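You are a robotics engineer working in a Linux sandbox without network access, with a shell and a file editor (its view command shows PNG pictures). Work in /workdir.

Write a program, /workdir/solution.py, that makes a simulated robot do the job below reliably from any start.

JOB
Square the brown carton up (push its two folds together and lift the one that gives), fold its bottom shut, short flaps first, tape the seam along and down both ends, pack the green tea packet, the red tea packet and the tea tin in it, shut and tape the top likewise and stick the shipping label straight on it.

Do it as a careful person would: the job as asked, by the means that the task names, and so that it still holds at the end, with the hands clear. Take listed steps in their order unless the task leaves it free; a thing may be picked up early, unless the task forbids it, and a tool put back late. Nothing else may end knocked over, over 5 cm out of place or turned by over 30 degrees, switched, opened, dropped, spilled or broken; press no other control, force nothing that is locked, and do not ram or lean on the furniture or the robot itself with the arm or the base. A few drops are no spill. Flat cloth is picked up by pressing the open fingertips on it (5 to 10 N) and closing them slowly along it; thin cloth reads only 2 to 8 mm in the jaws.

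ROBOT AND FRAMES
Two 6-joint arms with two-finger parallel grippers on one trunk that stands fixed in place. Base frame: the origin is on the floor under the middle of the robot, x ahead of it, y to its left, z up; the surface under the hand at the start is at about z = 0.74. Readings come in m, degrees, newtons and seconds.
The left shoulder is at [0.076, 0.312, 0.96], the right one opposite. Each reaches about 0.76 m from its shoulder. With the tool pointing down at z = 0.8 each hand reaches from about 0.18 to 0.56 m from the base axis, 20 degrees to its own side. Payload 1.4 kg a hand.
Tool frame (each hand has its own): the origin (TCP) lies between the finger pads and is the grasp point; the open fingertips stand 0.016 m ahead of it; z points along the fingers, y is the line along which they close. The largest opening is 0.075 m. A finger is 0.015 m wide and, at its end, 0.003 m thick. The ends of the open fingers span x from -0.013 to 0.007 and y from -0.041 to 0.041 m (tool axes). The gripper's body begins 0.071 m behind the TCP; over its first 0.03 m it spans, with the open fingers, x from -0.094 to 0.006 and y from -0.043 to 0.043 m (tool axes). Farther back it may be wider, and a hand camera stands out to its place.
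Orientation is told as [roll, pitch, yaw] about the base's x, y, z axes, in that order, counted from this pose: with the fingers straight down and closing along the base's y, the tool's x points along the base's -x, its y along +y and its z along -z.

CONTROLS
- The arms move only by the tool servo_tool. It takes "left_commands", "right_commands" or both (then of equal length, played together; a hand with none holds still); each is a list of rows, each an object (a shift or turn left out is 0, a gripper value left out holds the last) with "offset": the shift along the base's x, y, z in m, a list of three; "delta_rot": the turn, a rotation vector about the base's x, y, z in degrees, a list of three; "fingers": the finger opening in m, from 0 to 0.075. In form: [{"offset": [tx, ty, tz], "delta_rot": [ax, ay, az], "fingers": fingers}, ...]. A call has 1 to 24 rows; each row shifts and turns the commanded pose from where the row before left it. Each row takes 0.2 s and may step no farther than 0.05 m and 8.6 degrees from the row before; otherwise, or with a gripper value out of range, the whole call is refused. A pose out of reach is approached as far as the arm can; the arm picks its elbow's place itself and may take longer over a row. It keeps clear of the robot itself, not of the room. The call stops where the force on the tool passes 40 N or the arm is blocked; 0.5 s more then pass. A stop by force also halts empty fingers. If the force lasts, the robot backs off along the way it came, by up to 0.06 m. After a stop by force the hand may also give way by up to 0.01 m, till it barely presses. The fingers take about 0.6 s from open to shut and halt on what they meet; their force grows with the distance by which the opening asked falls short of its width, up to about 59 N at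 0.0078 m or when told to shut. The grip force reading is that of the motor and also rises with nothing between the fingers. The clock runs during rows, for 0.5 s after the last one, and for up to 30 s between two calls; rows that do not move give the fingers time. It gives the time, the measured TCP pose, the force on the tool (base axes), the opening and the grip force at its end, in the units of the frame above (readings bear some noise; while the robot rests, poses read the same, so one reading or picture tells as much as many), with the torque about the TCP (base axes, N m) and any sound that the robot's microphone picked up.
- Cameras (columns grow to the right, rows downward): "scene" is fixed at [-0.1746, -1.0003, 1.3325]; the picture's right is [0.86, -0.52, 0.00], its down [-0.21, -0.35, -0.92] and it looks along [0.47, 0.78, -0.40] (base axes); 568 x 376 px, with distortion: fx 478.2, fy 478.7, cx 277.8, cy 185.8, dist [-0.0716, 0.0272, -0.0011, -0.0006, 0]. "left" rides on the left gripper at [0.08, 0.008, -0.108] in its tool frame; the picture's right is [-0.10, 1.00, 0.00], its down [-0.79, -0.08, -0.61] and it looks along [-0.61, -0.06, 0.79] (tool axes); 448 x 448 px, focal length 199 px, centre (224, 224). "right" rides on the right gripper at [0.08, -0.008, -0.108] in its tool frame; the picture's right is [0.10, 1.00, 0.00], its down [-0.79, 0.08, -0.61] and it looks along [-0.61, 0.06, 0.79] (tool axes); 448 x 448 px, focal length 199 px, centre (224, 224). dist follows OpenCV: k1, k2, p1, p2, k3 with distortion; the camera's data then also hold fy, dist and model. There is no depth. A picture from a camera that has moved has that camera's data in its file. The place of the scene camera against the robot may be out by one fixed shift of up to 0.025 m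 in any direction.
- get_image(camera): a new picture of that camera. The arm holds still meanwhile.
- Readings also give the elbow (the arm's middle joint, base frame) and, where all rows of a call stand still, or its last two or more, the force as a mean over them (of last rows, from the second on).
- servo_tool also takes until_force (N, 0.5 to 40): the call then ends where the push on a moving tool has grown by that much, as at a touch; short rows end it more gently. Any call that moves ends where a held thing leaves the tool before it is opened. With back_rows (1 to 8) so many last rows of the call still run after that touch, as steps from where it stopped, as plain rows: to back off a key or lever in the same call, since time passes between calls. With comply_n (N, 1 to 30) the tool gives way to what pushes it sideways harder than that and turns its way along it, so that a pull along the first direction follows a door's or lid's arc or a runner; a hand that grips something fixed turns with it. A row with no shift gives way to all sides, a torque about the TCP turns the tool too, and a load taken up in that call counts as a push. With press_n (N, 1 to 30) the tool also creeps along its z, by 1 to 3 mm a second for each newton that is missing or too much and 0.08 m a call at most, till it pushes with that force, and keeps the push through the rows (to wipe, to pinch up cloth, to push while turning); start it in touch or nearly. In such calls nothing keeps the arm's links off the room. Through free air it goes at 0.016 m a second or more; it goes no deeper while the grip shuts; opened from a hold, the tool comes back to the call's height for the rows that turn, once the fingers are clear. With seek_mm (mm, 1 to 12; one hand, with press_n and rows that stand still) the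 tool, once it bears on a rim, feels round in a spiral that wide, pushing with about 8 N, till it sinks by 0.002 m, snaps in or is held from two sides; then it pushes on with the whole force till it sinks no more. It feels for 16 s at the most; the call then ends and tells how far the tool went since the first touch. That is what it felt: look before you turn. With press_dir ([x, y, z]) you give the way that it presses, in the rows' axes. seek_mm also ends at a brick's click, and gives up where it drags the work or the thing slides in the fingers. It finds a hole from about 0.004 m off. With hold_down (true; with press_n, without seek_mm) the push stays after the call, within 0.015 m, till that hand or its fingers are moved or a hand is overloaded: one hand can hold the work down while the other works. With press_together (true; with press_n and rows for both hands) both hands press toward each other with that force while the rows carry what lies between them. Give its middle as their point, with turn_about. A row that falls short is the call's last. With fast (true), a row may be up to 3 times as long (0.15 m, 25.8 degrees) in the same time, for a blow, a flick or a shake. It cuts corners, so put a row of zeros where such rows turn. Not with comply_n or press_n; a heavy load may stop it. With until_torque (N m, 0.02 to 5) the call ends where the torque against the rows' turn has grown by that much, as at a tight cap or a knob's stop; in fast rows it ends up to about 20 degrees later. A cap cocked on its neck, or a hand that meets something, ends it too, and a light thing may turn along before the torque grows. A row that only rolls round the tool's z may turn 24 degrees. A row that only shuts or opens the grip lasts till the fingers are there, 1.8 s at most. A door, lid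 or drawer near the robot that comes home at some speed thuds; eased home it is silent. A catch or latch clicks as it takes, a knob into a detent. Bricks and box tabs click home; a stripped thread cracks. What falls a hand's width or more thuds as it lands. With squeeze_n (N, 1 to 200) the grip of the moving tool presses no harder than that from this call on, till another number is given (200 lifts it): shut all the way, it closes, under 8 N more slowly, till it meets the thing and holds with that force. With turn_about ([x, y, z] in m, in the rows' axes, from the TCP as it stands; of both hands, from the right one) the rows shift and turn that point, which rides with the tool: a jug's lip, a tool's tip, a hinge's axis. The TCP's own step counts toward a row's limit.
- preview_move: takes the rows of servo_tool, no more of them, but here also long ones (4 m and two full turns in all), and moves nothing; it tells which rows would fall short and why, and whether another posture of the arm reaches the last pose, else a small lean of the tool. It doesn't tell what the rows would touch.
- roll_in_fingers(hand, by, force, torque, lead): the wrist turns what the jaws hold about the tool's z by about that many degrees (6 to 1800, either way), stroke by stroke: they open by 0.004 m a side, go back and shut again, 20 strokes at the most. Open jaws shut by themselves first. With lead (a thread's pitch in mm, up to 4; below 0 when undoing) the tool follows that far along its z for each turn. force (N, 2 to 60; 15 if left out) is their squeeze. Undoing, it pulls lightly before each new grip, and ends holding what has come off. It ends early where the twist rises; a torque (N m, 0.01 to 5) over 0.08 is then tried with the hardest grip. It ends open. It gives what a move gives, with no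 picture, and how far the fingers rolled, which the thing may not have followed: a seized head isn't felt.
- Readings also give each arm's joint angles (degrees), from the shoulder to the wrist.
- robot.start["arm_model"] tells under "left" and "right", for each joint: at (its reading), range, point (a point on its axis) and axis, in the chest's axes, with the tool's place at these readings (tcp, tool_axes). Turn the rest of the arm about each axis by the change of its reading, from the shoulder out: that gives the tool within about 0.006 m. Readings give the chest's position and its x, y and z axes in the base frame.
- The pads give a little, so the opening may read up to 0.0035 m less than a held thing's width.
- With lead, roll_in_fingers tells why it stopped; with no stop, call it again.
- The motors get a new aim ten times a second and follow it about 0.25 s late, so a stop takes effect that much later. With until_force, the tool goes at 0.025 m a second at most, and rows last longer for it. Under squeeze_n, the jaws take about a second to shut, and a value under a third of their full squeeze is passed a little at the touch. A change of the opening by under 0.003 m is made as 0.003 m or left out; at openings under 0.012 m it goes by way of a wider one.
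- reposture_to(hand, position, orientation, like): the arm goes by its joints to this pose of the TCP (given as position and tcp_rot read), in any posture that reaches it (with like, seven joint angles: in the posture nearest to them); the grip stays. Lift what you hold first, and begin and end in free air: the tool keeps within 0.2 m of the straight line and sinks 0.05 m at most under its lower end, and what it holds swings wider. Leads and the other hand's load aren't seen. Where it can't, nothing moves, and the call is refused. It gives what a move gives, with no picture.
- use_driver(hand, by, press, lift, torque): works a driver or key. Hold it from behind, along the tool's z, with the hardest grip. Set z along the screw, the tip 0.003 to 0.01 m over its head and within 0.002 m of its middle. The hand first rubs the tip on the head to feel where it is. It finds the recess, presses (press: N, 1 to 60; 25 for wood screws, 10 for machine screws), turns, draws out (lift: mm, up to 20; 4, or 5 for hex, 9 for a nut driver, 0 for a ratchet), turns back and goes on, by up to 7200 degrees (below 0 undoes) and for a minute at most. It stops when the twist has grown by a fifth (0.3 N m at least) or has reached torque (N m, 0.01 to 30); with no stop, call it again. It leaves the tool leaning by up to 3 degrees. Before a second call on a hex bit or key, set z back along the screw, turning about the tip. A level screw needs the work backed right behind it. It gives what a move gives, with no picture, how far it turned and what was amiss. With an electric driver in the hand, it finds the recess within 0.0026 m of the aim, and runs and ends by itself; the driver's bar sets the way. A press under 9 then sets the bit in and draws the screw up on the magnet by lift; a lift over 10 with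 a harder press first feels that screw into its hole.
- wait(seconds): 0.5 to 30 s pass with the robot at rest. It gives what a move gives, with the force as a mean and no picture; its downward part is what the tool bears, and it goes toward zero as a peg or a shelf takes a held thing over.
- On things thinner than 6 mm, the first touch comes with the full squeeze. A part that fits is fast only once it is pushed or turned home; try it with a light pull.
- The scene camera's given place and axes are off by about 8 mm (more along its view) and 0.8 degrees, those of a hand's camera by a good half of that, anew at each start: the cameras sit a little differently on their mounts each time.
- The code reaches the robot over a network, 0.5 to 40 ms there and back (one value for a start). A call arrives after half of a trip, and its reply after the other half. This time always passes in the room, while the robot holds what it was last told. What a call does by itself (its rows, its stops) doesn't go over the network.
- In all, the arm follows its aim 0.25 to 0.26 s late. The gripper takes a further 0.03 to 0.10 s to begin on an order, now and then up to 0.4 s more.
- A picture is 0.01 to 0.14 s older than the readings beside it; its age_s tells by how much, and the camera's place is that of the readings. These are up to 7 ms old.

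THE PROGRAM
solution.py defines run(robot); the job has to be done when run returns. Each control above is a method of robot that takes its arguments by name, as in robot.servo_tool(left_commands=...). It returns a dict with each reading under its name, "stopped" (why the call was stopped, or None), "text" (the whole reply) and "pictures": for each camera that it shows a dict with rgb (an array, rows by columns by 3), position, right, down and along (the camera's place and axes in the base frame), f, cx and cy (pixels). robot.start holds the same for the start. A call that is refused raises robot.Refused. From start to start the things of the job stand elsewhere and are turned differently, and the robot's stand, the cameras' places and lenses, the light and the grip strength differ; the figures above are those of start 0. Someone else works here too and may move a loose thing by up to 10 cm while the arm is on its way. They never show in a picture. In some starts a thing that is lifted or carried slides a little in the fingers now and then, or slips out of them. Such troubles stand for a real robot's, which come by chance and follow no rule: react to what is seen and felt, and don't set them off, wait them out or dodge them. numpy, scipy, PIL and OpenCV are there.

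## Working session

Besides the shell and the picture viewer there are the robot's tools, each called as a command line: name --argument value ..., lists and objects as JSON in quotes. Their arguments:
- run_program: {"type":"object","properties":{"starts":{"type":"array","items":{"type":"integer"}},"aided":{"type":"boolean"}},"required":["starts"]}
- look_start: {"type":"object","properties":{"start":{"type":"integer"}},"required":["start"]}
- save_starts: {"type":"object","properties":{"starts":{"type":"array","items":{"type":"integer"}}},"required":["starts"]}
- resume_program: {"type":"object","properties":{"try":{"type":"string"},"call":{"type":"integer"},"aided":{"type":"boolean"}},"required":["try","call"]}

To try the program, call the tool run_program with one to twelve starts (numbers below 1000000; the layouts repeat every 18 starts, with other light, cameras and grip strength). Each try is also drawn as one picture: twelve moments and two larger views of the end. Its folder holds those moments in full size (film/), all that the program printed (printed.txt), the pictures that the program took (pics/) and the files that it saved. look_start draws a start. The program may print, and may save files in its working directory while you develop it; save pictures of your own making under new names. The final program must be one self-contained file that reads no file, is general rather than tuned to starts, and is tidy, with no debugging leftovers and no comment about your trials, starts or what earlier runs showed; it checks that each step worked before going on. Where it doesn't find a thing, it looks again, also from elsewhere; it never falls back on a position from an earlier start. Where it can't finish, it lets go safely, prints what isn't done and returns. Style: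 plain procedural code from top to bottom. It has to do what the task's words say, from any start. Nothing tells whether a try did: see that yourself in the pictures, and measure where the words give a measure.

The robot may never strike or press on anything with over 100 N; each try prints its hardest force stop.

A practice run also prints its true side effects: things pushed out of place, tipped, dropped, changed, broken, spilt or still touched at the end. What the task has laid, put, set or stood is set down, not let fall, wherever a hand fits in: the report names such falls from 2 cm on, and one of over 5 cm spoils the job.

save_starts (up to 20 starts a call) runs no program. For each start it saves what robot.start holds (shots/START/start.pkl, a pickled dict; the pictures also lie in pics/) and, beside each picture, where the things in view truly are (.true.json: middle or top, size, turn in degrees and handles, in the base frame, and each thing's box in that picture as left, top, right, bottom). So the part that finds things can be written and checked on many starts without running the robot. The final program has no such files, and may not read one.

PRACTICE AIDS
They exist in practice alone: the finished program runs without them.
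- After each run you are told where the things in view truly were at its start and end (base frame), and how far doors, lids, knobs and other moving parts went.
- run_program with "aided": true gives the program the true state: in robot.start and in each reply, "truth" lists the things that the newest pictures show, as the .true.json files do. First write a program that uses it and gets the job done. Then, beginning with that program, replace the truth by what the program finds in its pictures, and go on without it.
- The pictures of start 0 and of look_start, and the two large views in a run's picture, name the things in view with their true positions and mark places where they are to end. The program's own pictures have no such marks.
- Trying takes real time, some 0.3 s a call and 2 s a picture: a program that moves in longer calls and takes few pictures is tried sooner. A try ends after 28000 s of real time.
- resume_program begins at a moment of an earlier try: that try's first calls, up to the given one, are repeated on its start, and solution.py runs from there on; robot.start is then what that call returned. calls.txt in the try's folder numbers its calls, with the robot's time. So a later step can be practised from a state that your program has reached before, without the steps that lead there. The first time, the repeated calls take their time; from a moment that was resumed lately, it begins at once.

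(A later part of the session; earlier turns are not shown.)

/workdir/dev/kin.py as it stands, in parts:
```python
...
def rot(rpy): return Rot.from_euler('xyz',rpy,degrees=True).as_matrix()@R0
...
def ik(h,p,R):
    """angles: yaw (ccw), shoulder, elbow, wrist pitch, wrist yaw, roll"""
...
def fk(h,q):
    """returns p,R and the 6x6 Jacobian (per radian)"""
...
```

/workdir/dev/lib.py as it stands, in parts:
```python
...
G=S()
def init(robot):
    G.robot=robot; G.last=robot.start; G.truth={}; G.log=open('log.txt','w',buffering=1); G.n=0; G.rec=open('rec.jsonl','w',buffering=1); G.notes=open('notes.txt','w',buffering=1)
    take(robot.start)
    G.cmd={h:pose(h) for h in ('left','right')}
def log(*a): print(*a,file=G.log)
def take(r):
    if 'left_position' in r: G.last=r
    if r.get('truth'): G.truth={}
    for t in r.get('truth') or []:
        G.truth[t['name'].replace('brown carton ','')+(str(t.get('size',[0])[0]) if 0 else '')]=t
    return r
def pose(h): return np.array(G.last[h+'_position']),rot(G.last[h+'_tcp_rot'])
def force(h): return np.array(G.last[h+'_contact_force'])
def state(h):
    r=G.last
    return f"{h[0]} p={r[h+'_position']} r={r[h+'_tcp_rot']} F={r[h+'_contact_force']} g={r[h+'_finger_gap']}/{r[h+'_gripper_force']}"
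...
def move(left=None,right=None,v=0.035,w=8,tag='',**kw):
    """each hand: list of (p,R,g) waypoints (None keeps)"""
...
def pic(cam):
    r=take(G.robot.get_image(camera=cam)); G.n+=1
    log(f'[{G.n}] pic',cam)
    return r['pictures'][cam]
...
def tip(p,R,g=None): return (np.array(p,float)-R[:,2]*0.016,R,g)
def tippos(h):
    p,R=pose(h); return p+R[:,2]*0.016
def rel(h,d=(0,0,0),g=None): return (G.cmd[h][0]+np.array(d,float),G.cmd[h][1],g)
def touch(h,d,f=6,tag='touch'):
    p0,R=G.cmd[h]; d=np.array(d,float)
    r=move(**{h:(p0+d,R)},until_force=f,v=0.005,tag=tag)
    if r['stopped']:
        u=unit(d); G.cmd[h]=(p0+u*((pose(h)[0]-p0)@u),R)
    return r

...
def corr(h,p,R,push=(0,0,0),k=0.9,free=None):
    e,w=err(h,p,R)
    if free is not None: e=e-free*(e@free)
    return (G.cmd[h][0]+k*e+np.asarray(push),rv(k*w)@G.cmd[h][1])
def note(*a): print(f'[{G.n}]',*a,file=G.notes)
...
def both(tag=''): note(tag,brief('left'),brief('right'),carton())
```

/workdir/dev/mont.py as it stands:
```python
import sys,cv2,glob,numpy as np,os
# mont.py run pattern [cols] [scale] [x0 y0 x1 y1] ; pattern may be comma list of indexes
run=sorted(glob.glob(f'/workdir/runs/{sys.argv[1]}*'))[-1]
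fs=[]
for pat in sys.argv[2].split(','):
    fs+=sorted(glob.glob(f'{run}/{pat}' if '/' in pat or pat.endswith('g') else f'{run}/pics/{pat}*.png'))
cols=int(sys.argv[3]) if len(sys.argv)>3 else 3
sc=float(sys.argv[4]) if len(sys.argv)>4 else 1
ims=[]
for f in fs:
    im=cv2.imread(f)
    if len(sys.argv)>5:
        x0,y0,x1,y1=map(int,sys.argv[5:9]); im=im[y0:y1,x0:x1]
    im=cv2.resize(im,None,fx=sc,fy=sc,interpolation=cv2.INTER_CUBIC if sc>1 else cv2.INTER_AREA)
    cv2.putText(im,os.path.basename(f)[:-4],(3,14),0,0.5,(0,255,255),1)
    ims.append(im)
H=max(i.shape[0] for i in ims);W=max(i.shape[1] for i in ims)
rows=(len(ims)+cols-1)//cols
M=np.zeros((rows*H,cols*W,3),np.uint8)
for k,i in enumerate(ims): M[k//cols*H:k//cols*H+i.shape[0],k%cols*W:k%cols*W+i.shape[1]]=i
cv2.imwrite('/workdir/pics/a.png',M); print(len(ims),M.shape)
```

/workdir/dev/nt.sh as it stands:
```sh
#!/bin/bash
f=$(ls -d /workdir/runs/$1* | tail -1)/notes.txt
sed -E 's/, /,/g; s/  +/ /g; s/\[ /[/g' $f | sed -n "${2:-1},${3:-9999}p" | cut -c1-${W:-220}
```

View /workdir/pics/a.png

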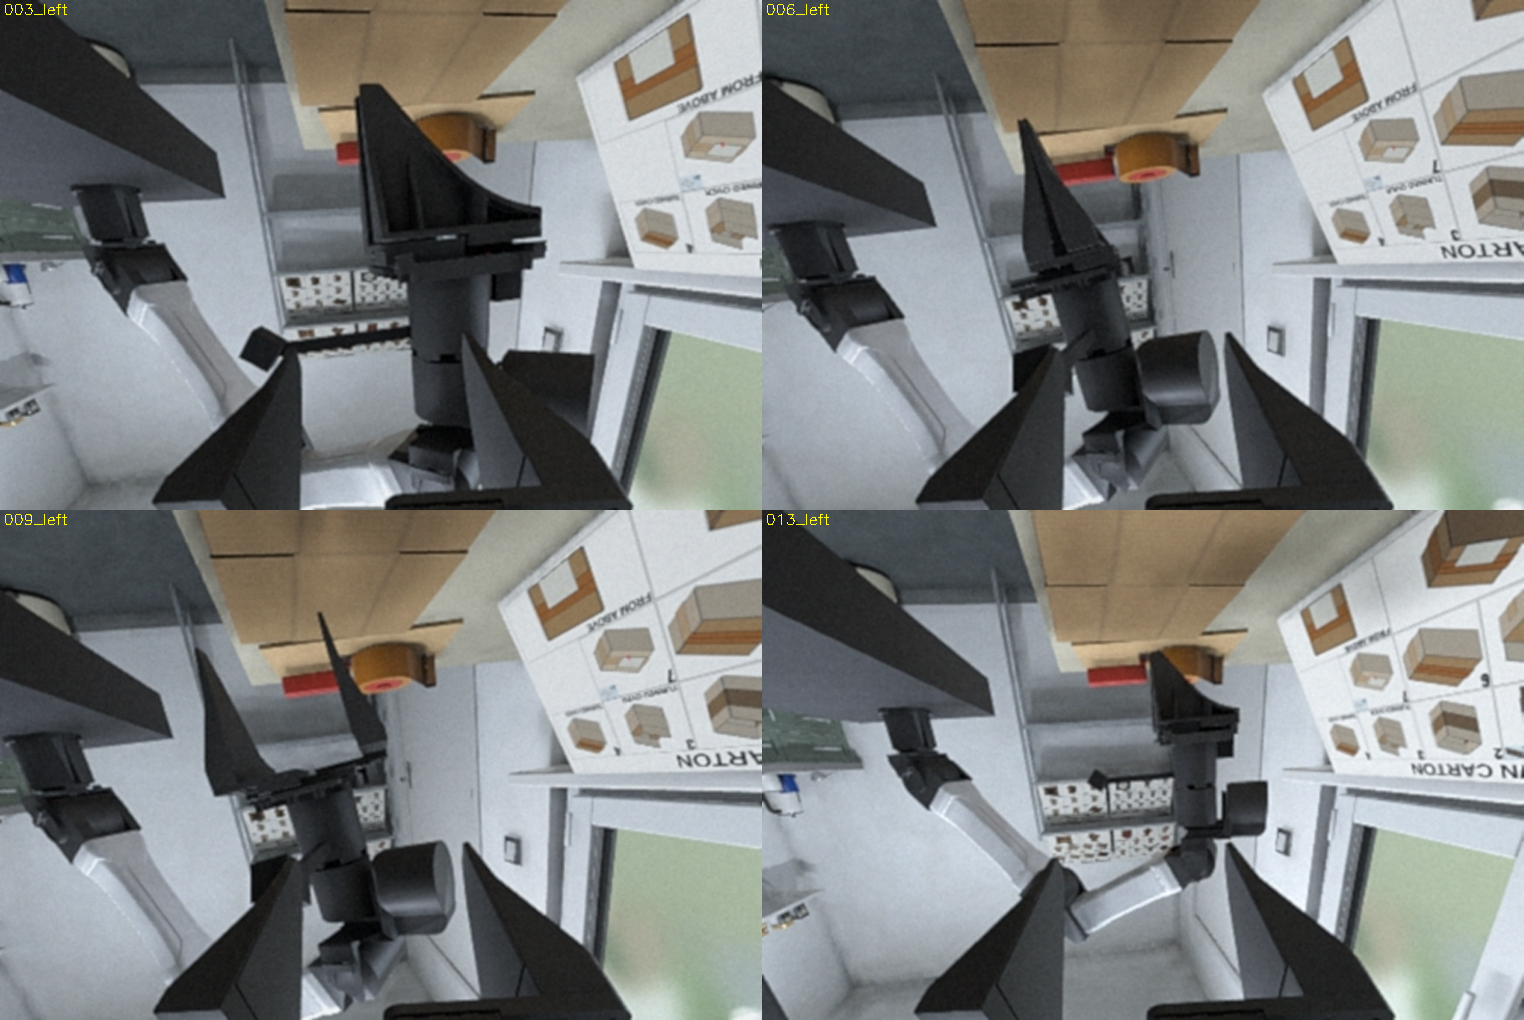

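```bash
cd /workdir; python3 - <<'EOF'
import sys; sys.path.insert(0,'dev')
from kin import *
import json
np.set_printoptions(precision=1,suppress=True,linewidth=200)
for l in open('runs/009_start0/rec.jsonl'):
    r=json.loads(l)
    if r['tag']!='cal': continue
    h=r['h'];q=ik(h,np.array(r['position']),rot(r['tcp_rot']));qc=ik(h,np.array(r['cp']),Rot.from_rotvec(r['cr']).as_matrix())
    p,R,J=fk(h,q)
    tau=-J.T@np.r_[r['contact_force'],r['wrist_torque']]
    print('S' if r['stopped'] else ' ',(np.array(r['cp'])-p)*1000,np.array(r['contact_force']),qc-q,tau)
EOF
```

```text
  [-0.9 -4.5 -4.9] [-4.3 -1.   5.1] [-1.   0.5  0.5  0.3 -0.6  8.9] [-0.8  1.4 -0.3 -0.8 -0.5 -0.1]
  [ 0.6  4.9 -6.7] [ 2.4 -5.5 16. ] [-0.4  0.8  1.4 -3.  -0.1 11. ] [2.6 6.7 3.5 0.5 0.1 0. ]
  [ 3.2 -7.8 -7.5] [-1.4  1.8  8.7] [-0.8  0.5  0.9 -0.8 -2.8  8.3] [-1.   3.7  1.9  0.2 -0.8 -0.3]
  [-6.7 -3.6 -5.5] [ 3.8 -0.3  7.9] [-0.7  0.3  1.2  0.4 -0.1  9.4] [ 1.2  4.   3.1  1.1  0.1 -0.1]
  [-0.  -1.8 -8.3] [-4.8 -6.7 15.9] [-0.6  0.8  1.2 -1.9 -1.   9. ] [ 1.2  5.4  1.  -0.9 -0.5 -0.1]
  [ 1.6 -2.6 -4.8] [-0.4 -4.6 11.1] [-0.7  0.2  1.5 -1.7 -1.7 10.3] [ 1.5  4.3  1.7 -0.1 -0.1  0.1]
  [-1.2  6.6 -8.6] [ -2.3 -12.1  24.9] [-0.4  1.   1.5 -3.2  0.6 11.1] [ 3.7  9.1  2.8 -0.9  0.4  0.3]
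  [ 0.3 -3.6 -6.3] [ 0.8 -3.5 13.6] [-1.   0.6  1.3 -1.6 -0.4  8.8] [ 1.6  5.6  2.9  0.4 -0.  -0.1]
  [-10.1   4.4  -8.5] [ 1.1 -9.1 20.7] [-0.6  0.8  1.8 -1.4  2.2 11.3] [3.5 8.2 3.6 0.  0.6 0.3]
  [-5.1 -7.2 -7.1] [ 1.9 -1.3 10.5] [-1.   0.3  1.5 -0.1 -0.7  9. ] [ 1.   4.7  3.   0.9 -0.1 -0.1]
  [-4.6 -7.  -5.1] [ 1.1 -1.2  8.6] [-1.   0.   1.5 -0.  -0.6  8.6] [ 0.8  3.8  2.3  0.6 -0.1 -0.1]
  [-8.1  6.6 -6.6] [-1.  -8.5 14.3] [-0.4  0.7  1.4 -1.6  2.  10.4] [ 2.8  5.1  1.4 -0.7  0.6  0.2]
  [-2.9  7.7 -6.8] [-3.8 -8.2 18.2] [-0.6  0.9  1.4 -3.   2.2  9.9] [ 2.   6.4  1.5 -1.1  0.1  0.1]
  [ 7.  -0.8 -7.3] [-5.  -5.5 14.9] [-0.9  0.6  1.7 -3.8 -1.4  9.4] [ 0.7  5.   0.8 -1.1 -0.5 -0.1]
  [-2.7  3.6 -7.9] [ 1.  -8.8 22.3] [-0.5  0.8  1.9 -3.2  0.5 10.8] [3.4 8.8 4.  0.4 0.3 0.1]
  [ 6.7  9.3 -3.3] [-4.9 -9.3 14.2] [-0.8  0.6  1.3 -4.7  1.5  9.8] [ 2.   4.3 -0.1 -1.7  0.1  0.1]
  [-2.4  7.3 -7.1] [-4.3 -2.6 30.8] [-1.7  1.8 -0.1 -0.9  2.6  9.9] [1.1 7.3 3.9 0.4 0.7 0.2]
  [ 9.2  6.6 -6.1] [-7.4 -2.  28.2] [-1.4  1.8 -0.2 -3.3  3.8  8.3] [ 1.5  6.1  2.  -0.7  1.   0. ]
  [-5.6  2.1 -7.2] [-4.   1.1 27.5] [-2.   1.7 -0.5  0.1  1.1  9. ] [0.1 6.2 2.8 0.1 0.2 0.1]
  [10.7 -2.8 -6.9] [-7.2  3.3 35.7] [-1.8  2.  -0.4 -4.3  1.5  8.7] [-0.1  7.6  2.2 -1.2  0.3 -0. ]
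  [ 2.9 -3.3 -7.1] [-5.6  1.7 34.1] [-1.9  2.2 -0.3 -2.9  1.1  7.1] [ 0.3  7.6  3.1 -0.3  0.1 -0.1]
  [12.1 -7.8 -4.1] [-6.9  2.5 31.1] [-1.6  1.6 -0.4 -4.6  0.6  6.7] [ 0.2  6.6  1.8 -1.2  0.1 -0.2]
  [ 9.6 -1.1 -5.7] [-4.4 -0.3 28.8] [-1.6  1.9 -0.7 -3.2  1.9  7.5] [ 0.7  6.6  2.9 -0.5  0.5 -0.1]
  [14.3 -3.8 -5.2] [-6.6  2.8 31.5] [-1.8  1.9 -0.7 -4.5  1.9  8.7] [-0.1  6.7  1.8 -1.4  0.2 -0. ]
  [ 1.3  7.1 -4.9] [-3.3 -0.6 27.9] [-1.8  1.5 -0.4 -0.7  3.8  7.9] [ 0.6  6.6  3.5  0.2  0.5 -0. ]
  [-6.  -2.3 -4.9] [-2.3  0.7 23.8] [-2.1  1.2 -0.1 -0.5  0.4  6.9] [ 0.2  5.7  3.   0.3 -0.1 -0.1]
S [0. 0. 0.] [-1.6  1.6 21.8] [-0.  0.  0. -0.  0. -0.] [-0.2  5.2  2.7  0.1 -0.1 -0.1]
S [-0.  0.  0.] [-3.9  2.2 16.8] [ 0. -0.  0.  0.  0. -0.] [-0.   3.5  0.9 -0.5 -0.1 -0.2]
  [14.3 -1.5 -2.1] [-7.6 -1.6 35.7] [ 0.2  0.7  0.4 -4.8  0.9  1.9] [ 1.2  7.9  2.9 -0.9  0.4  0. ]
S [ 0. -0. -0.] [-0.4 -0.1 19. ] [ 0.  0. -0.  0. -0.  0.] [-0.   4.9  2.9  0.1 -0.1  0.1]
  [12.7 -7.4 -1.2] [-6.4 -1.  34.6] [ 0.   0.5  0.2 -4.2 -0.3 -0.3] [ 0.9  7.9  3.  -1.   0.3  0.1]
S [ 0. -0. -0.] [-4.1  0.8 23.5] [ 0.  0.  0. -0. -0.  0.] [ 0.3  5.3  2.1 -0.3  0.  -0. ]
```

```bash
cd /workdir; python3 - <<'EOF'
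import sys; sys.path.insert(0,'dev')
from kin import *
import json
D=[];T=[]
for l in open('runs/009_start0/rec.jsonl'):
    r=json.loads(l)
    if r['tag']!='cal': continue
    h=r['h'];q=ik(h,np.array(r['position']),rot(r['tcp_rot']));qc=ik(h,np.array(r['cp']),Rot.from_rotvec(r['cr']).as_matrix())
    p,R,J=fk(h,q)
    D.append(np.radians(qc-q));T.append(-J.T@np.r_[r['contact_force'],r['wrist_torque']])
D=np.array(D)[:26];T=np.array(T)[:26]
for g in (slice(0,16),slice(16,26)): D[g]-=D[g].mean(0);T[g]-=T[g].mean(0)
for j in range(6): print(j+1,(D[:,j]@T[:,j]/(D[:,j]@D[:,j])).round(1),(T[:,j]@T[:,j]/(D[:,j]@T[:,j])).round(1))
EOF
grep -n "out of\|reach" runs/009_start0/log.txt | cut -c1-400 | head -5
```

```text
1 196.6 457.4
2 211.9 537.2
3 116.9 405.3
4 19.8 36.6
5 13.1 18.2
6 8.1 9.8
6:  !! out of range right [ 0.35 -0.02  0.88] [  0.   0. -90.] [ 39.1385  25.5609  96.1845  58.2547  90.     129.1385]
7:[4]  t=7.2 cmd=[ 0.35 -0.02  0.88] r p=[0.3317, -0.0332, 0.8767] r=[-3.9, -1.5, -71.7] F=[-2.0, -4.1, 0.4] g=0.0004/0.1  right hand out of reach, approached as far as the arm can: row 11 (row 11: joint 6 at its end (1 is at the shoulder); short by 0.001 m and 3.0 degrees  C=[None, None, None]
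9:  !! out of range right [ 0.35 -0.02  0.88] [  0.   0. -90.] [ 39.1385  25.5609  96.1845  58.2547  90.     129.1385]
11:  !! out of range right [ 0.35 -0.02  0.88] [  0.   0. -90.] [ 39.1385  25.5609  96.1845  58.2547  90.     129.1385]
```

```bash
cd /workdir; cat >> dev/lib.py <<'EOF'
KQ=np.array([300,330,200,20,13,9.])
def loaded(h,p,R,F,at=0.016):
    """command that makes the tip at (p,R) push with F"""
    q=ik(h,p,R); J=fk(h,q)[2]; F=np.asarray(F,float)
    dq=J.T@np.r_[F,np.cross(R[:,2]*at,F)]/KQ
    return fk(h,q+np.degrees(dq))[:2]
def settle(**T):
    move(**{h:corr(h,*t[:2]) for h,t in T.items()})
EOF
cat > solution.py <<'EOF'
import sys; sys.path.insert(0,'/workdir/dev')
from lib import *
def run(robot):
    init(robot)
    Y=np.array([0,1.,0])
    move(left=(None,None,0.0),right=(None,None,0.0),squeeze_n=10)
    for rl,rr,hl,hr in ((33,0,0.0,0.002),(33,33,0.0,0.007),(33,33,0.0,0.003),(33,33,0.0,0.005)):
        pic('scene')
        T=G.truth['brown carton']
        c=np.array(T['centre']); a=np.radians(T['yaw']); u=np.array([np.cos(a),np.sin(a),0]); c[2]=0.742
        A=c-0.105*u; C=c+0.255*u
        note('====',rl,rr,hl,hr,A,C)
        RL=rot([-rl,-8,15]); RR=rot([rr,-8,-15])
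        move(left=tip(A+[0,0.011,0.06],RL),right=tip(C+[0,-0.02,0.06],RR))
        tl=tip(A+[0,0.011,0.018],RL);tr=tip(C+[0,-0.02,0.018],RR)
        move(left=tl,right=tr); settle(left=tl,right=tr)
        touch('left',[0,0,-0.03]);touch('right',[0,0,-0.03])
        pl=pose('left')[0]+[0,0,hl];pr=pose('right')[0]+[0,0,hr]
        both('touch')
        move(left=loaded('left',pl,RL,[0,0,-10]),right=(pr+[0,0,0.001],RR))
        for k in range(6):
            pr[1]=pose('right')[0][1]+0.01
            move(right=corr('right',pr,RR))
            if force('right')[1]<-4.5: break
        both('pinch')
        z0=pr[2]; dz=G.cmd['right'][0][2]-pr[2]
        for F in (5,10,15,20,25,30,34):
            pr[1]=pose('right')[0][1]; pr[2]=z0+0.0004*F
            p,R=loaded('right',pr,RR,[0,F,0])
            if F>5: dz+=0.7*(zz-pose('right')[0][2])
            zz=pr[2]
            r=move(left=loaded('left',pl,RL,[0,-F*0.7,-10]),right=(p+[0,0,dz],R))
            if F>5: both(F)
            if r['stopped'] or G.truth['left wall']['now']>4: break
        pic('scene')
        if G.truth['left wall']['now']>4: break
        move(left=(pose('left')[0]+[0,0.0,0.002],RL),right=(pose('right')[0]+[0,-0.005,-0.005],RR))
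        move(left=rel('left',[0,0.01,0.0]),right=rel('right',[0,-0.015,0.0]))
        move(left=rel('left',[0,0,0.06]),right=rel('right',[0,0,0.06]))
EOF
```

```text
(no output)
```

resume_program --try "007_start0" --call 6 --aided true

```text
start 0: the program ran to its end; ended at 25 s after 18 calls; force stops 0; side effects: order carton is still touched; order carton back is still touched; order carton left is still touched; picture: runs/010_start0/film.png
truly, at the start (base frame, m): brown carton middle [0.43, -0.141, 0.742], turned -91.0 degrees; tea packet middle [0.379, 0.246, 0.768], turned -91.0 degrees; brown carton inside top [0.385, -0.141, 0.818], turned -91.0 degrees; tea packet middle [0.376, 0.084, 0.768], turned -91.0 degrees; tea tin middle [0.378, 0.165, 0.768], turned -91.0 degrees; shipping label middle [0.548, 0.162, 0.823], turned -91.0 degrees; brown carton left bottom flap middle [0.345, -0.11, 0.748], turned to 0.0 degrees (shut 90.0, open 0.0); brown carton front bottom flap middle [0.341, -0.14, 0.742], turned to 0.0 degrees (shut 90.0, open 0.0); brown carton left wall middle [0.43, -0.111, 0.748], turned to 2.0 degrees (shut 90.0, open 0.0); brown carton back bottom flap middle [0.339, -0.29, 0.751], turned to 0.0 degrees (shut 90.0, open 0.0); brown carton left top flap middle [0.515, -0.112, 0.748], turned to 0.0 degrees (shut 90.0, open 0.0); brown carton back wall middle [0.427, -0.291, 0.751], turned to 178.0 degrees (shut 90.0, open 0.0); brown carton right bottom flap middle [0.342, -0.32, 0.744], turned to -0.0 degrees (shut 90.0, open 0.0); brown carton front top flap middle [0.519, -0.143, 0.742], turned to 0.0 degrees (shut 90.0, open 0.0); brown carton right wall middle [0.427, -0.321, 0.744], turned to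 2.0 degrees (shut 90.0, open 0.0); brown carton back top flap middle [0.516, -0.292, 0.751], turned to 0.0 degrees (shut 90.0, open 0.0)
truly, at the end (base frame, m): brown carton middle [0.369, -0.129, 0.742], turned -91.0 degrees; tea packet middle [0.379, 0.246, 0.768], turned -91.0 degrees; brown carton inside top [0.324, -0.128, 0.819], turned -91.0 degrees; tea packet middle [0.376, 0.084, 0.768], turned -91.0 degrees; tea tin middle [0.378, 0.165, 0.768], turned -91.0 degrees; shipping label middle [0.548, 0.162, 0.823], turned -91.0 degrees; brown carton right wall middle [0.364, -0.309, 0.749], turned to 5.7 degrees (shut 90.0, open 0.0); brown carton left wall middle [0.369, -0.098, 0.753], turned to 5.7 degrees (shut 90.0, open 0.0); brown carton back wall middle [0.365, -0.278, 0.76], turned to 174.3 degrees (shut 90.0, open 0.0); brown carton right bottom flap middle [0.28, -0.306, 0.749], turned to 0.0 degrees (shut 90.0, open 0.0); brown carton left top flap middle [0.454, -0.1, 0.753], turned to 0.0 degrees (shut 90.0, open 0.0); brown carton right top flap middle [0.449, -0.31, 0.749], turned to 0.1 degrees (shut 90.0, open 0.0); brown carton left bottom flap middle [0.284, -0.096, 0.753], turned to 0.0 degrees (shut 90.0, open 0.0); brown carton back bottom flap middle [0.276, -0.276, 0.76], turned to 0.0 degrees (shut 90.0, open 0.0); brown carton back top flap middle [0.454, -0.28, 0.761], turned to 0.0 degrees (shut 90.0, open 0.0); brown carton front top flap middle [0.457, -0.131, 0.742], turned to 0.1 degrees (shut 90.0, open 0.0)
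truly, parts that move: brown carton left bottom flap turns from 90 (shut) to 0 (open) degrees: 0 at the start, 0 to 0 on the way, 0 at the end; brown carton front bottom flap turns from 90 (shut) to 0 (open) degrees: 0 at the start, 0 to 0 on the way, 0 at the end; brown carton left wall turns from 90 (shut) to 0 (open) degrees: 2 at the start, 2 to 5.7 on the way, 5.7 at the end; brown carton back bottom flap turns from 90 (shut) to 0 (open) degrees: 0 at the start, 0 to 0 on the way, 0 at the end; brown carton left top flap turns from 90 (shut) to 0 (open) degrees: 0 at the start, 0 to 0 on the way, 0 at the end; brown carton back wall turns from 90 (shut) to 0 (open) degrees: 178 at the start, 174.3 to 178 on the way, 174.3 at the end; brown carton right bottom flap turns from 90 (shut) to 0 (open) degrees: -0 at the start, -0 to -0 on the way, 0 at the end; brown carton front top flap turns from 90 (shut) to 0 (open) degrees: 0 at the start, 0 to 0.1 on the way, 0.1 at the end
```

```bash
cd /workdir; dev/nt.sh 010; grep -c '!!' runs/010_start0/log.txt
```

```text
[2] ==== 33 0 0.0 0.002 [0.3757 -0.0411 0.742 ] [0.3631 -0.4008 0.742 ]
[7] touch l tip=[0.3758 -0.032 0.746 ] r=[-34 -7 15] F=[1 2 0] r tip=[0.3624 -0.4217 0.7401] r=[0 -8 -15] F=[3 -1 4] lw=2.0 C=[[0.372,-0.146,0.742],-92.0,0]
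[12] pinch l tip=[0.3749 -0.0298 0.7437] r=[-34 -7 15] F=[1 0 8] r tip=[0.3659 -0.3959 0.7428] r=[-2 -9 -15] F=[3 -6 -2] lw=2.0 C=[[0.37,-0.133,0.742],-91.0,0]
[14] 10 l tip=[0.3742 -0.0322 0.745 ] r=[-34 -7 15] F=[4 5 6] r tip=[0.3615 -0.393 0.7454] r=[0 -7 -16] F=[1 -10 -2] lw=2.0 C=[[0.369,-0.133,0.743],-91.0,1]
[15] 15 l tip=[0.3742 -0.0327 0.7458] r=[-34 -8 15] F=[4 6 4] r tip=[0.3616 -0.3903 0.7461] r=[0 -7 -15] F=[0 -15 -1] lw=2.0 C=[[0.369,-0.132,0.743],-91.0,1]
[16] 20 l tip=[0.374 -0.0329 0.7461] r=[-34 -7 15] F=[1 15 7] r tip=[0.3612 -0.3872 0.7481] r=[0 -7 -15] F=[0 -18 -2] lw=2.3 C=[[0.369,-0.131,0.743],-91.0,1]
[17] 25 l tip=[0.3732 -0.0316 0.7462] r=[-33 -7 15] F=[0 19 9] r tip=[0.362 -0.3825 0.7514] r=[1 -8 -15] F=[1 -26 -1] lw=5.7 C=[[0.369,-0.129,0.742],-91.0,0]
0
```

```bash
cd /workdir; tail -3 runs/010_start0/calls.txt; python3 - <<'EOF'
s=open('dev/lib.py').read()
s=s.replace("""    G.cmd={h:pose(h) for h in ('left','right')}
""","""    G.cmd={h:pose(h) for h in ('left','right')}
    if robot.start.get('t',1)>0:
        import glob
        key=[robot.start[h+'_position'] for h in ('left','right')]
        for f in sorted(glob.glob('/workdir/runs/*/rec.jsonl')):
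            L=[json.loads(l) for l in open(f)]
            for i,r in enumerate(L):
                if r['position']==robot.start[r['h']+'_position'] and r['contact_force']==robot.start[r['h']+'_contact_force']:
                    for r2 in L:
                        if r2['n']<=r['n']: G.cmd[r2['h']]=(np.array(r2['cp']),Rot.from_rotvec(r2['cr']).as_matrix())
                    note('resumed from',f,r['n'])
""")
open('dev/lib.py','w').write(s)
EOF
cat > solution.py <<'EOF'
import sys; sys.path.insert(0,'/workdir/dev')
from lib import *
def run(robot):
    init(robot)
    RL=rot([-33,-8,15]); RR=rot([0,-8,-15])
    pl=pose('left')[0]; t0=tippos('right'); th0=np.radians(5.7)
    B=t0+0.15*np.array([0,np.cos(th0),-np.sin(th0)])
    def arc(a,F,R=RR,r=0.15):
        t=np.radians(a); p=B+r*np.array([0,-np.cos(t),np.sin(t)])
        return loaded('right',tip(p,R)[0],R,[0,F,0])
    for a,F in ((10,20),(15,14),(22,10),(30,8),(45,6),(60,4),(75,3),(90,3)):
        move(left=loaded('left',pl,RL,[0,-F*0.7,-10]),right=arc(a,F,rot([a*0.35,-8,-15]),0.15-a*0.0002),v=0.02); both(a)
    pic('scene')
    R=rot([30,-8,-15])
    for back,fw in ((50,105),(50,120),(50,135),(50,150)):
        move(right=[arc(a,0,R,0.132) for a in (80,70,60,50)],v=0.02); both('back')
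        G.robot.wait(seconds=3); move(right=(None,None)); both('waited')
        move(right=[arc(a,2,R if a<100 else rot([30+(a-100)*0.6,-8,-15]),0.132) for a in range(60,fw+1,15)],v=0.02); both(fw)
        pic('scene')
        move(right=[arc(a,0,R if a<100 else rot([30+(a-100)*0.6,-8,-15]),0.132) for a in range(fw,89,-15)],v=0.02); both('90')
    move(right=[arc(a,0,R,0.132) for a in (80,70,60,50)],v=0.02); both('back')
    pic('scene')
EOF
```

```text
22 24.6 s servo_tool
23 25.3 s servo_tool
24 25.3 s get_image
```

resume_program --try "010_start0" --call 23 --aided true

```text
start 0: the program ran to its end; ended at 77 s after 35 calls; force stops 6, the hardest at 53 N; side effects: none; picture: runs/011_start0/film.png
truly, at the start (base frame, m): brown carton middle [0.43, -0.141, 0.742], turned -91.0 degrees; tea packet middle [0.379, 0.246, 0.768], turned -91.0 degrees; brown carton inside top [0.385, -0.141, 0.818], turned -91.0 degrees; tea packet middle [0.376, 0.084, 0.768], turned -91.0 degrees; tea tin middle [0.378, 0.165, 0.768], turned -91.0 degrees; shipping label middle [0.548, 0.162, 0.823], turned -91.0 degrees; brown carton left bottom flap middle [0.345, -0.11, 0.748], turned to 0.0 degrees (shut 90.0, open 0.0); brown carton front bottom flap middle [0.341, -0.14, 0.742], turned to 0.0 degrees (shut 90.0, open 0.0); brown carton left wall middle [0.43, -0.111, 0.748], turned to 2.0 degrees (shut 90.0, open 0.0); brown carton back bottom flap middle [0.339, -0.29, 0.751], turned to 0.0 degrees (shut 90.0, open 0.0); brown carton left top flap middle [0.515, -0.112, 0.748], turned to 0.0 degrees (shut 90.0, open 0.0); brown carton back wall middle [0.427, -0.291, 0.751], turned to 178.0 degrees (shut 90.0, open 0.0); brown carton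 right bottom flap middle [0.342, -0.32, 0.744], turned to -0.0 degrees (shut 90.0, open 0.0); brown carton front top flap middle [0.519, -0.143, 0.742], turned to 0.0 degrees (shut 90.0, open 0.0); brown carton right wall middle [0.427, -0.321, 0.744], turned to 2.0 degrees (shut 90.0, open 0.0); brown carton back top flap middle [0.516, -0.292, 0.751], turned to 0.0 degrees (shut 90.0, open 0.0)
truly, at the end (base frame, m): brown carton middle [0.361, -0.159, 0.742], turned -98.0 degrees; tea packet middle [0.379, 0.246, 0.768], turned -91.0 degrees; brown carton inside top [0.317, -0.153, 0.818], turned -98.0 degrees; tea packet middle [0.377, 0.085, 0.768], turned -91.0 degrees; shipping label middle [0.548, 0.162, 0.823], turned -91.0 degrees; brown carton right wall middle [0.345, -0.265, 0.819], turned to 89.7 degrees (shut 90.0, open 0.0); brown carton left wall middle [0.376, -0.054, 0.819], turned to 89.7 degrees (shut 90.0, open 0.0); brown carton right top flap middle [0.429, -0.277, 0.818], turned to 0.0 degrees (shut 90.0, open 0.0); brown carton left bottom flap middle [0.292, -0.042, 0.819], turned to 1.2 degrees (shut 90.0, open 0.0); brown carton right bottom flap middle [0.261, -0.253, 0.818], turned to -0.0 degrees (shut 90.0, open 0.0); brown carton left top flap middle [0.46, -0.066, 0.819], turned to 0.0 degrees (shut 90.0, open 0.0); brown carton back wall middle [0.361, -0.16, 0.895], turned to 90.3 degrees (shut 90.0, open 0.0); brown carton back top flap middle [0.448, -0.173, 0.895], turned to 0.0 degrees (shut 90.0, open 0.0); brown carton front bottom flap middle [0.273, -0.146, 0.742], turned to 0.1 degrees (shut 90.0, open 0.0); brown carton front top flap middle [0.449, -0.172, 0.742], turned to 1.0 degrees (shut 90.0, open 0.0); parts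 board middle [0.478, 0.163, 0.744], turned -91.0 degrees
truly, parts that move: brown carton left bottom flap turns from 90 (shut) to 0 (open) degrees: 0 at the start, 0 to 2.8 on the way, 1.2 at the end; brown carton front bottom flap turns from 90 (shut) to 0 (open) degrees: 0 at the start, 0 to 0.1 on the way, 0.1 at the end; brown carton left wall turns from 90 (shut) to 0 (open) degrees: 2 at the start, 2 to 135 on the way, 89.7 at the end; brown carton back bottom flap turns from 90 (shut) to 0 (open) degrees: 0 at the start, -0.3 to 0 on the way, -0.3 at the end; brown carton left top flap turns from 90 (shut) to 0 (open) degrees: 0 at the start, 0 to 0 on the way, 0 at the end; brown carton back wall turns from 90 (shut) to 0 (open) degrees: 178 at the start, 45 to 178 on the way, 90.3 at the end; brown carton right bottom flap turns from 90 (shut) to 0 (open) degrees: -0 at the start, -0 to -0 on the way, -0 at the end; brown carton front top flap turns from 90 (shut) to 0 (open) degrees: 0 at the start, 0 to 1.1 on the way, 1 at the end
```

```bash
cd /workdir; dev/nt.sh 011 | sed -E 's/l tip.*r tip/r/'; grep -c '!!' runs/011_start0/log.txt; python3 dev/mont.py 011 '0*[1-9]*_scene' 3 1.3 130 60 480 340
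```

```text
[1] 10 r=[0.3594 -0.3884 0.7485] r=[-1 -9 -15] F=[1 -6 -1] lw=4.4 C=[[0.368,-0.128,0.742],-92.0,0]
[2] 15 r=[0.3612 -0.3808 0.7689] r=[3 -9 -15] F=[1 -18 0] lw=12.5 C=[[0.368,-0.127,0.742],-92.0,0]
[3] 22 r=[0.3643 -0.3766 0.786 ] r=[5 -9 -15] F=[0 -13 1] lw=19.4 C=[[0.37,-0.127,0.742],-91.0,0]
[4] 30 r=[0.3649 -0.3692 0.8039] r=[7 -10 -15] F=[0 -14 2] lw=26.8 C=[[0.369,-0.127,0.742],-91.0,0]
[5] 45 r=[0.3661 -0.3513 0.831 ] r=[10 -10 -13] F=[-1 -16 8] lw=39.5 C=[[0.37,-0.128,0.742],-91.0,0]
[6] 60 r=[0.3671 -0.3288 0.8504] r=[13 -11 -12] F=[1 -13 2] lw=52.3 C=[[0.37,-0.129,0.742],-91.0,0]
[7] 75 r=[0.3582 -0.2562 0.8664] r=[28 -6 -15] F=[4 -3 1] lw=83.6 C=[[0.367,-0.13,0.745],-92.0,1]
[8] 90 r=[0.36 -0.2258 0.8644] r=[32 -7 -14] F=[4 -6 0] lw=100.7 C=[[0.367,-0.137,0.745],-92.0,1]
[10] back r=[0.3603 -0.3104 0.8352] r=[32 -7 -15] F=[-3 1 1] lw=59.6 C=[[0.368,-0.13,0.742],-91.0,0]
[11] waited r=[0.3605 -0.3105 0.8352] r=[32 -7 -15] F=[-3 1 0] lw=59.5 C=[[0.369,-0.13,0.742],-91.0,0]
[12] 105 r=[0.3581 -0.2055 0.8527] r=[30 -9 -14] F=[3 -6 -2] lw=129.1 C=[[0.363,-0.17,0.755],-92.0,4]
[14] 90 r=[0.3642 -0.2228 0.8663] r=[32 -8 -16] F=[-4 0 -1] lw=106.9 C=[[0.369,-0.149,0.742],-90.0,0]
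[15] back r=[0.3596 -0.3091 0.8373] r=[32 -7 -15] F=[-3 2 0] lw=67.5 C=[[0.369,-0.147,0.742],-90.0,0]
[16] waited r=[0.3596 -0.3093 0.8369] r=[32 -7 -15] F=[-2 2 1] lw=67.0 C=[[0.369,-0.147,0.742],-90.0,0]
[17] 120 r=[0.3543 -0.1904 0.8553] r=[36 -7 -15] F=[1 -8 7] ftf=1.1 lw=135.0 C=[[0.362,-0.176,0.753],-94.0,6]
[19] 90 r=[0.3551 -0.1873 0.8549] r=[37 -7 -15] F=[-3 -7 7] ftf=1.1 lw=135.0 C=[[0.364,-0.173,0.753],-94.0,6]
[20] back r=[0.3583 -0.3197 0.8353] r=[29 -8 -16] F=[-3 2 0] ftf=1.1 lw=82.0 C=[[0.367,-0.171,0.742],-94.0,0]
[21] waited r=[0.3588 -0.3201 0.8352] r=[29 -8 -15] F=[-3 0 1] ftf=1.1 lw=81.8 C=[[0.367,-0.171,0.742],-94.0,0]
[22] 135 r=[0.3533 -0.1939 0.8457] r=[34 -8 -15] F=[-1 -9 7] ftf=1.0 lbf=0.9 lw=135.0 C=[[0.356,-0.171,0.753],-99.0,6]
[24] 90 r=[0.3537 -0.1914 0.8452] r=[36 -8 -16] F=[-1 -9 8] ftf=1.0 lbf=1.2 lw=135.0 C=[[0.357,-0.168,0.753],-99.0,6]
[25] back r=[0.3594 -0.3187 0.8349] r=[29 -8 -15] F=[-4 2 0] ftf=1.0 lbf=1.1 lw=87.1 C=[[0.364,-0.167,0.742],-97.0,0]
[26] waited r=[0.3598 -0.319 0.8348] r=[29 -8 -15] F=[-2 1 0] ftf=1.0 lbf=1.1 lw=87.1 C=[[0.364,-0.167,0.742],-97.0,0]
[27] 150 r=[0.3566 -0.187 0.8456] r=[36 -8 -15] F=[-2 -10 8] ftf=1.0 lbf=2.8 lw=135.0 C=[[0.354,-0.164,0.753],-100.0,6]
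[29] 90 r=[0.3575 -0.1849 0.8451] r=[39 -8 -16] F=[-2 -7 6] ftf=1.0 lbf=2.6 lw=135.0 C=[[0.355,-0.161,0.753],-100.0,6]
[30] back r=[0.3584 -0.3168 0.8355] r=[29 -8 -15] F=[-2 2 -1] ftf=1.0 lbf=1.2 lw=89.7 C=[[0.361,-0.159,0.742],-98.0,0]
0
6 (728, 1365, 3)
```

View /workdir/pics/a.png

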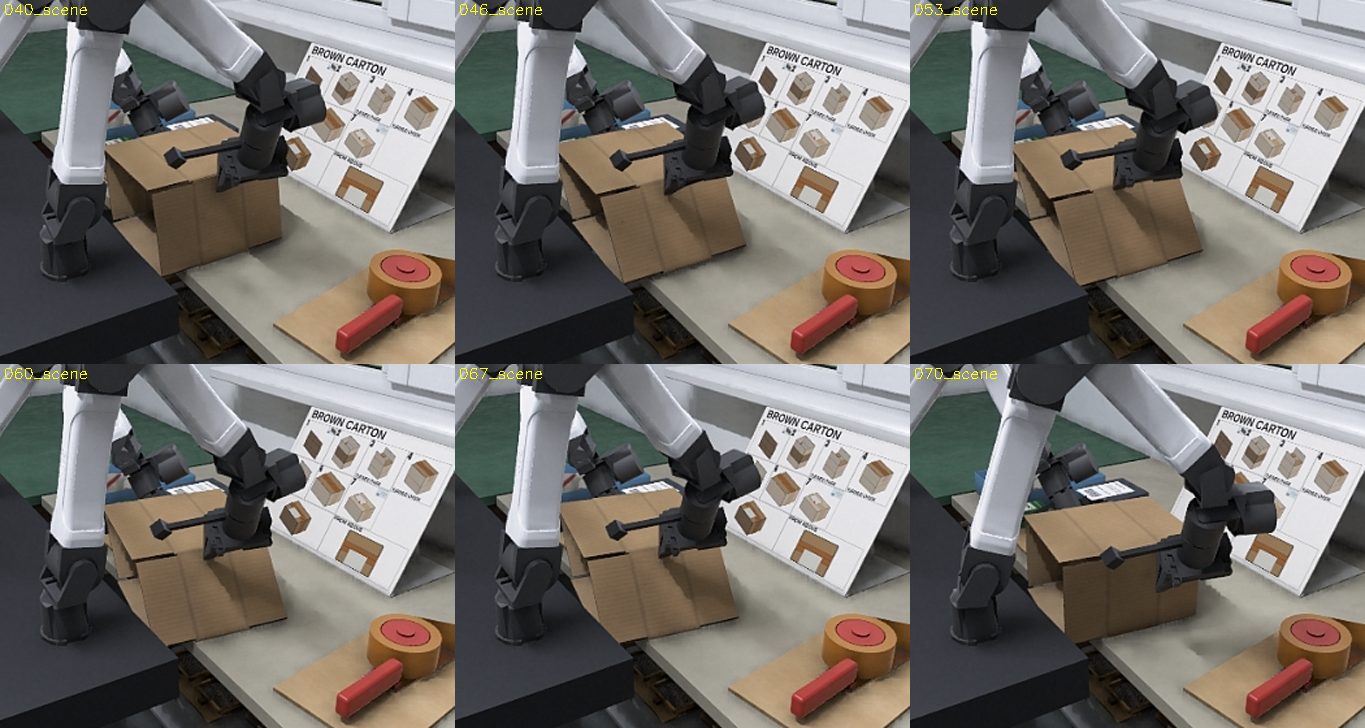

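```bash
cd /workdir; cat > dev/ortho.py <<'EOF'
import numpy as np,cv2,json
def load(f):
    c=json.load(open(f[:-4]+'.json')); c={k:(np.array(v) if isinstance(v,list) else v) for k,v in c.items()}; c['rgb']=cv2.imread(f)[:,:,::-1]; return c
def proj(c,P):
    d=np.asarray(P,float)-c['position']; z=d@c['along']; x=d@c['right']/z; y=d@c['down']/z
    if 'dist' in c:
        k1,k2,p1,p2,k3=c['dist']; r=x*x+y*y; s=1+k1*r+k2*r*r
        x,y=x*s+2*p1*x*y+p2*(r+2*x*x),y*s+p1*(r+2*y*y)+2*p2*x*y
    return np.stack([c['f']*x+c['cx'],c.get('fy',c['f'])*y+c['cy']],-1)
def ortho(c,o,u,v,w,h,res):
    a,b=np.meshgrid((np.arange(int(w/res))+.5)*res-w/2,h/2-(np.arange(int(h/res))+.5)*res)
    px=proj(c,np.array(o)+a[...,None]*u+b[...,None]*v).astype(np.float32)-0.5
    return cv2.remap(np.ascontiguousarray(c['rgb'][:,:,::-1]),px[...,0],px[...,1],cv2.INTER_CUBIC)
EOF
python3 - <<'EOF'
import sys; sys.path.insert(0,'dev')
from ortho import *
a=np.radians(9);u=np.array([np.cos(a),np.sin(a),0]);v=np.array([-np.sin(a),np.cos(a),0])
o=[]
for f,z in (('036',0.802),('039',0.802),('042',0.792),('048',0.75)):
    im=ortho(load(f'runs/004_start0/pics/{f}_right.png'),[0.499,-0.506,z],u,v,0.36,0.18,0.0005)
    for x in range(0,720,40): cv2.line(im,(x,0),(x,360),(255,255,255) if x==360 else (200,120,0),1)
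    for y in range(20,360,40): cv2.line(im,(0,y),(720,y),(255,255,255) if y==180 else (200,120,0),1)
    o.append(im)
cv2.imwrite('pics/a.png',np.vstack([np.hstack(o[:2]),np.hstack(o[2:])]))
EOF
```

```text
(no output)
```

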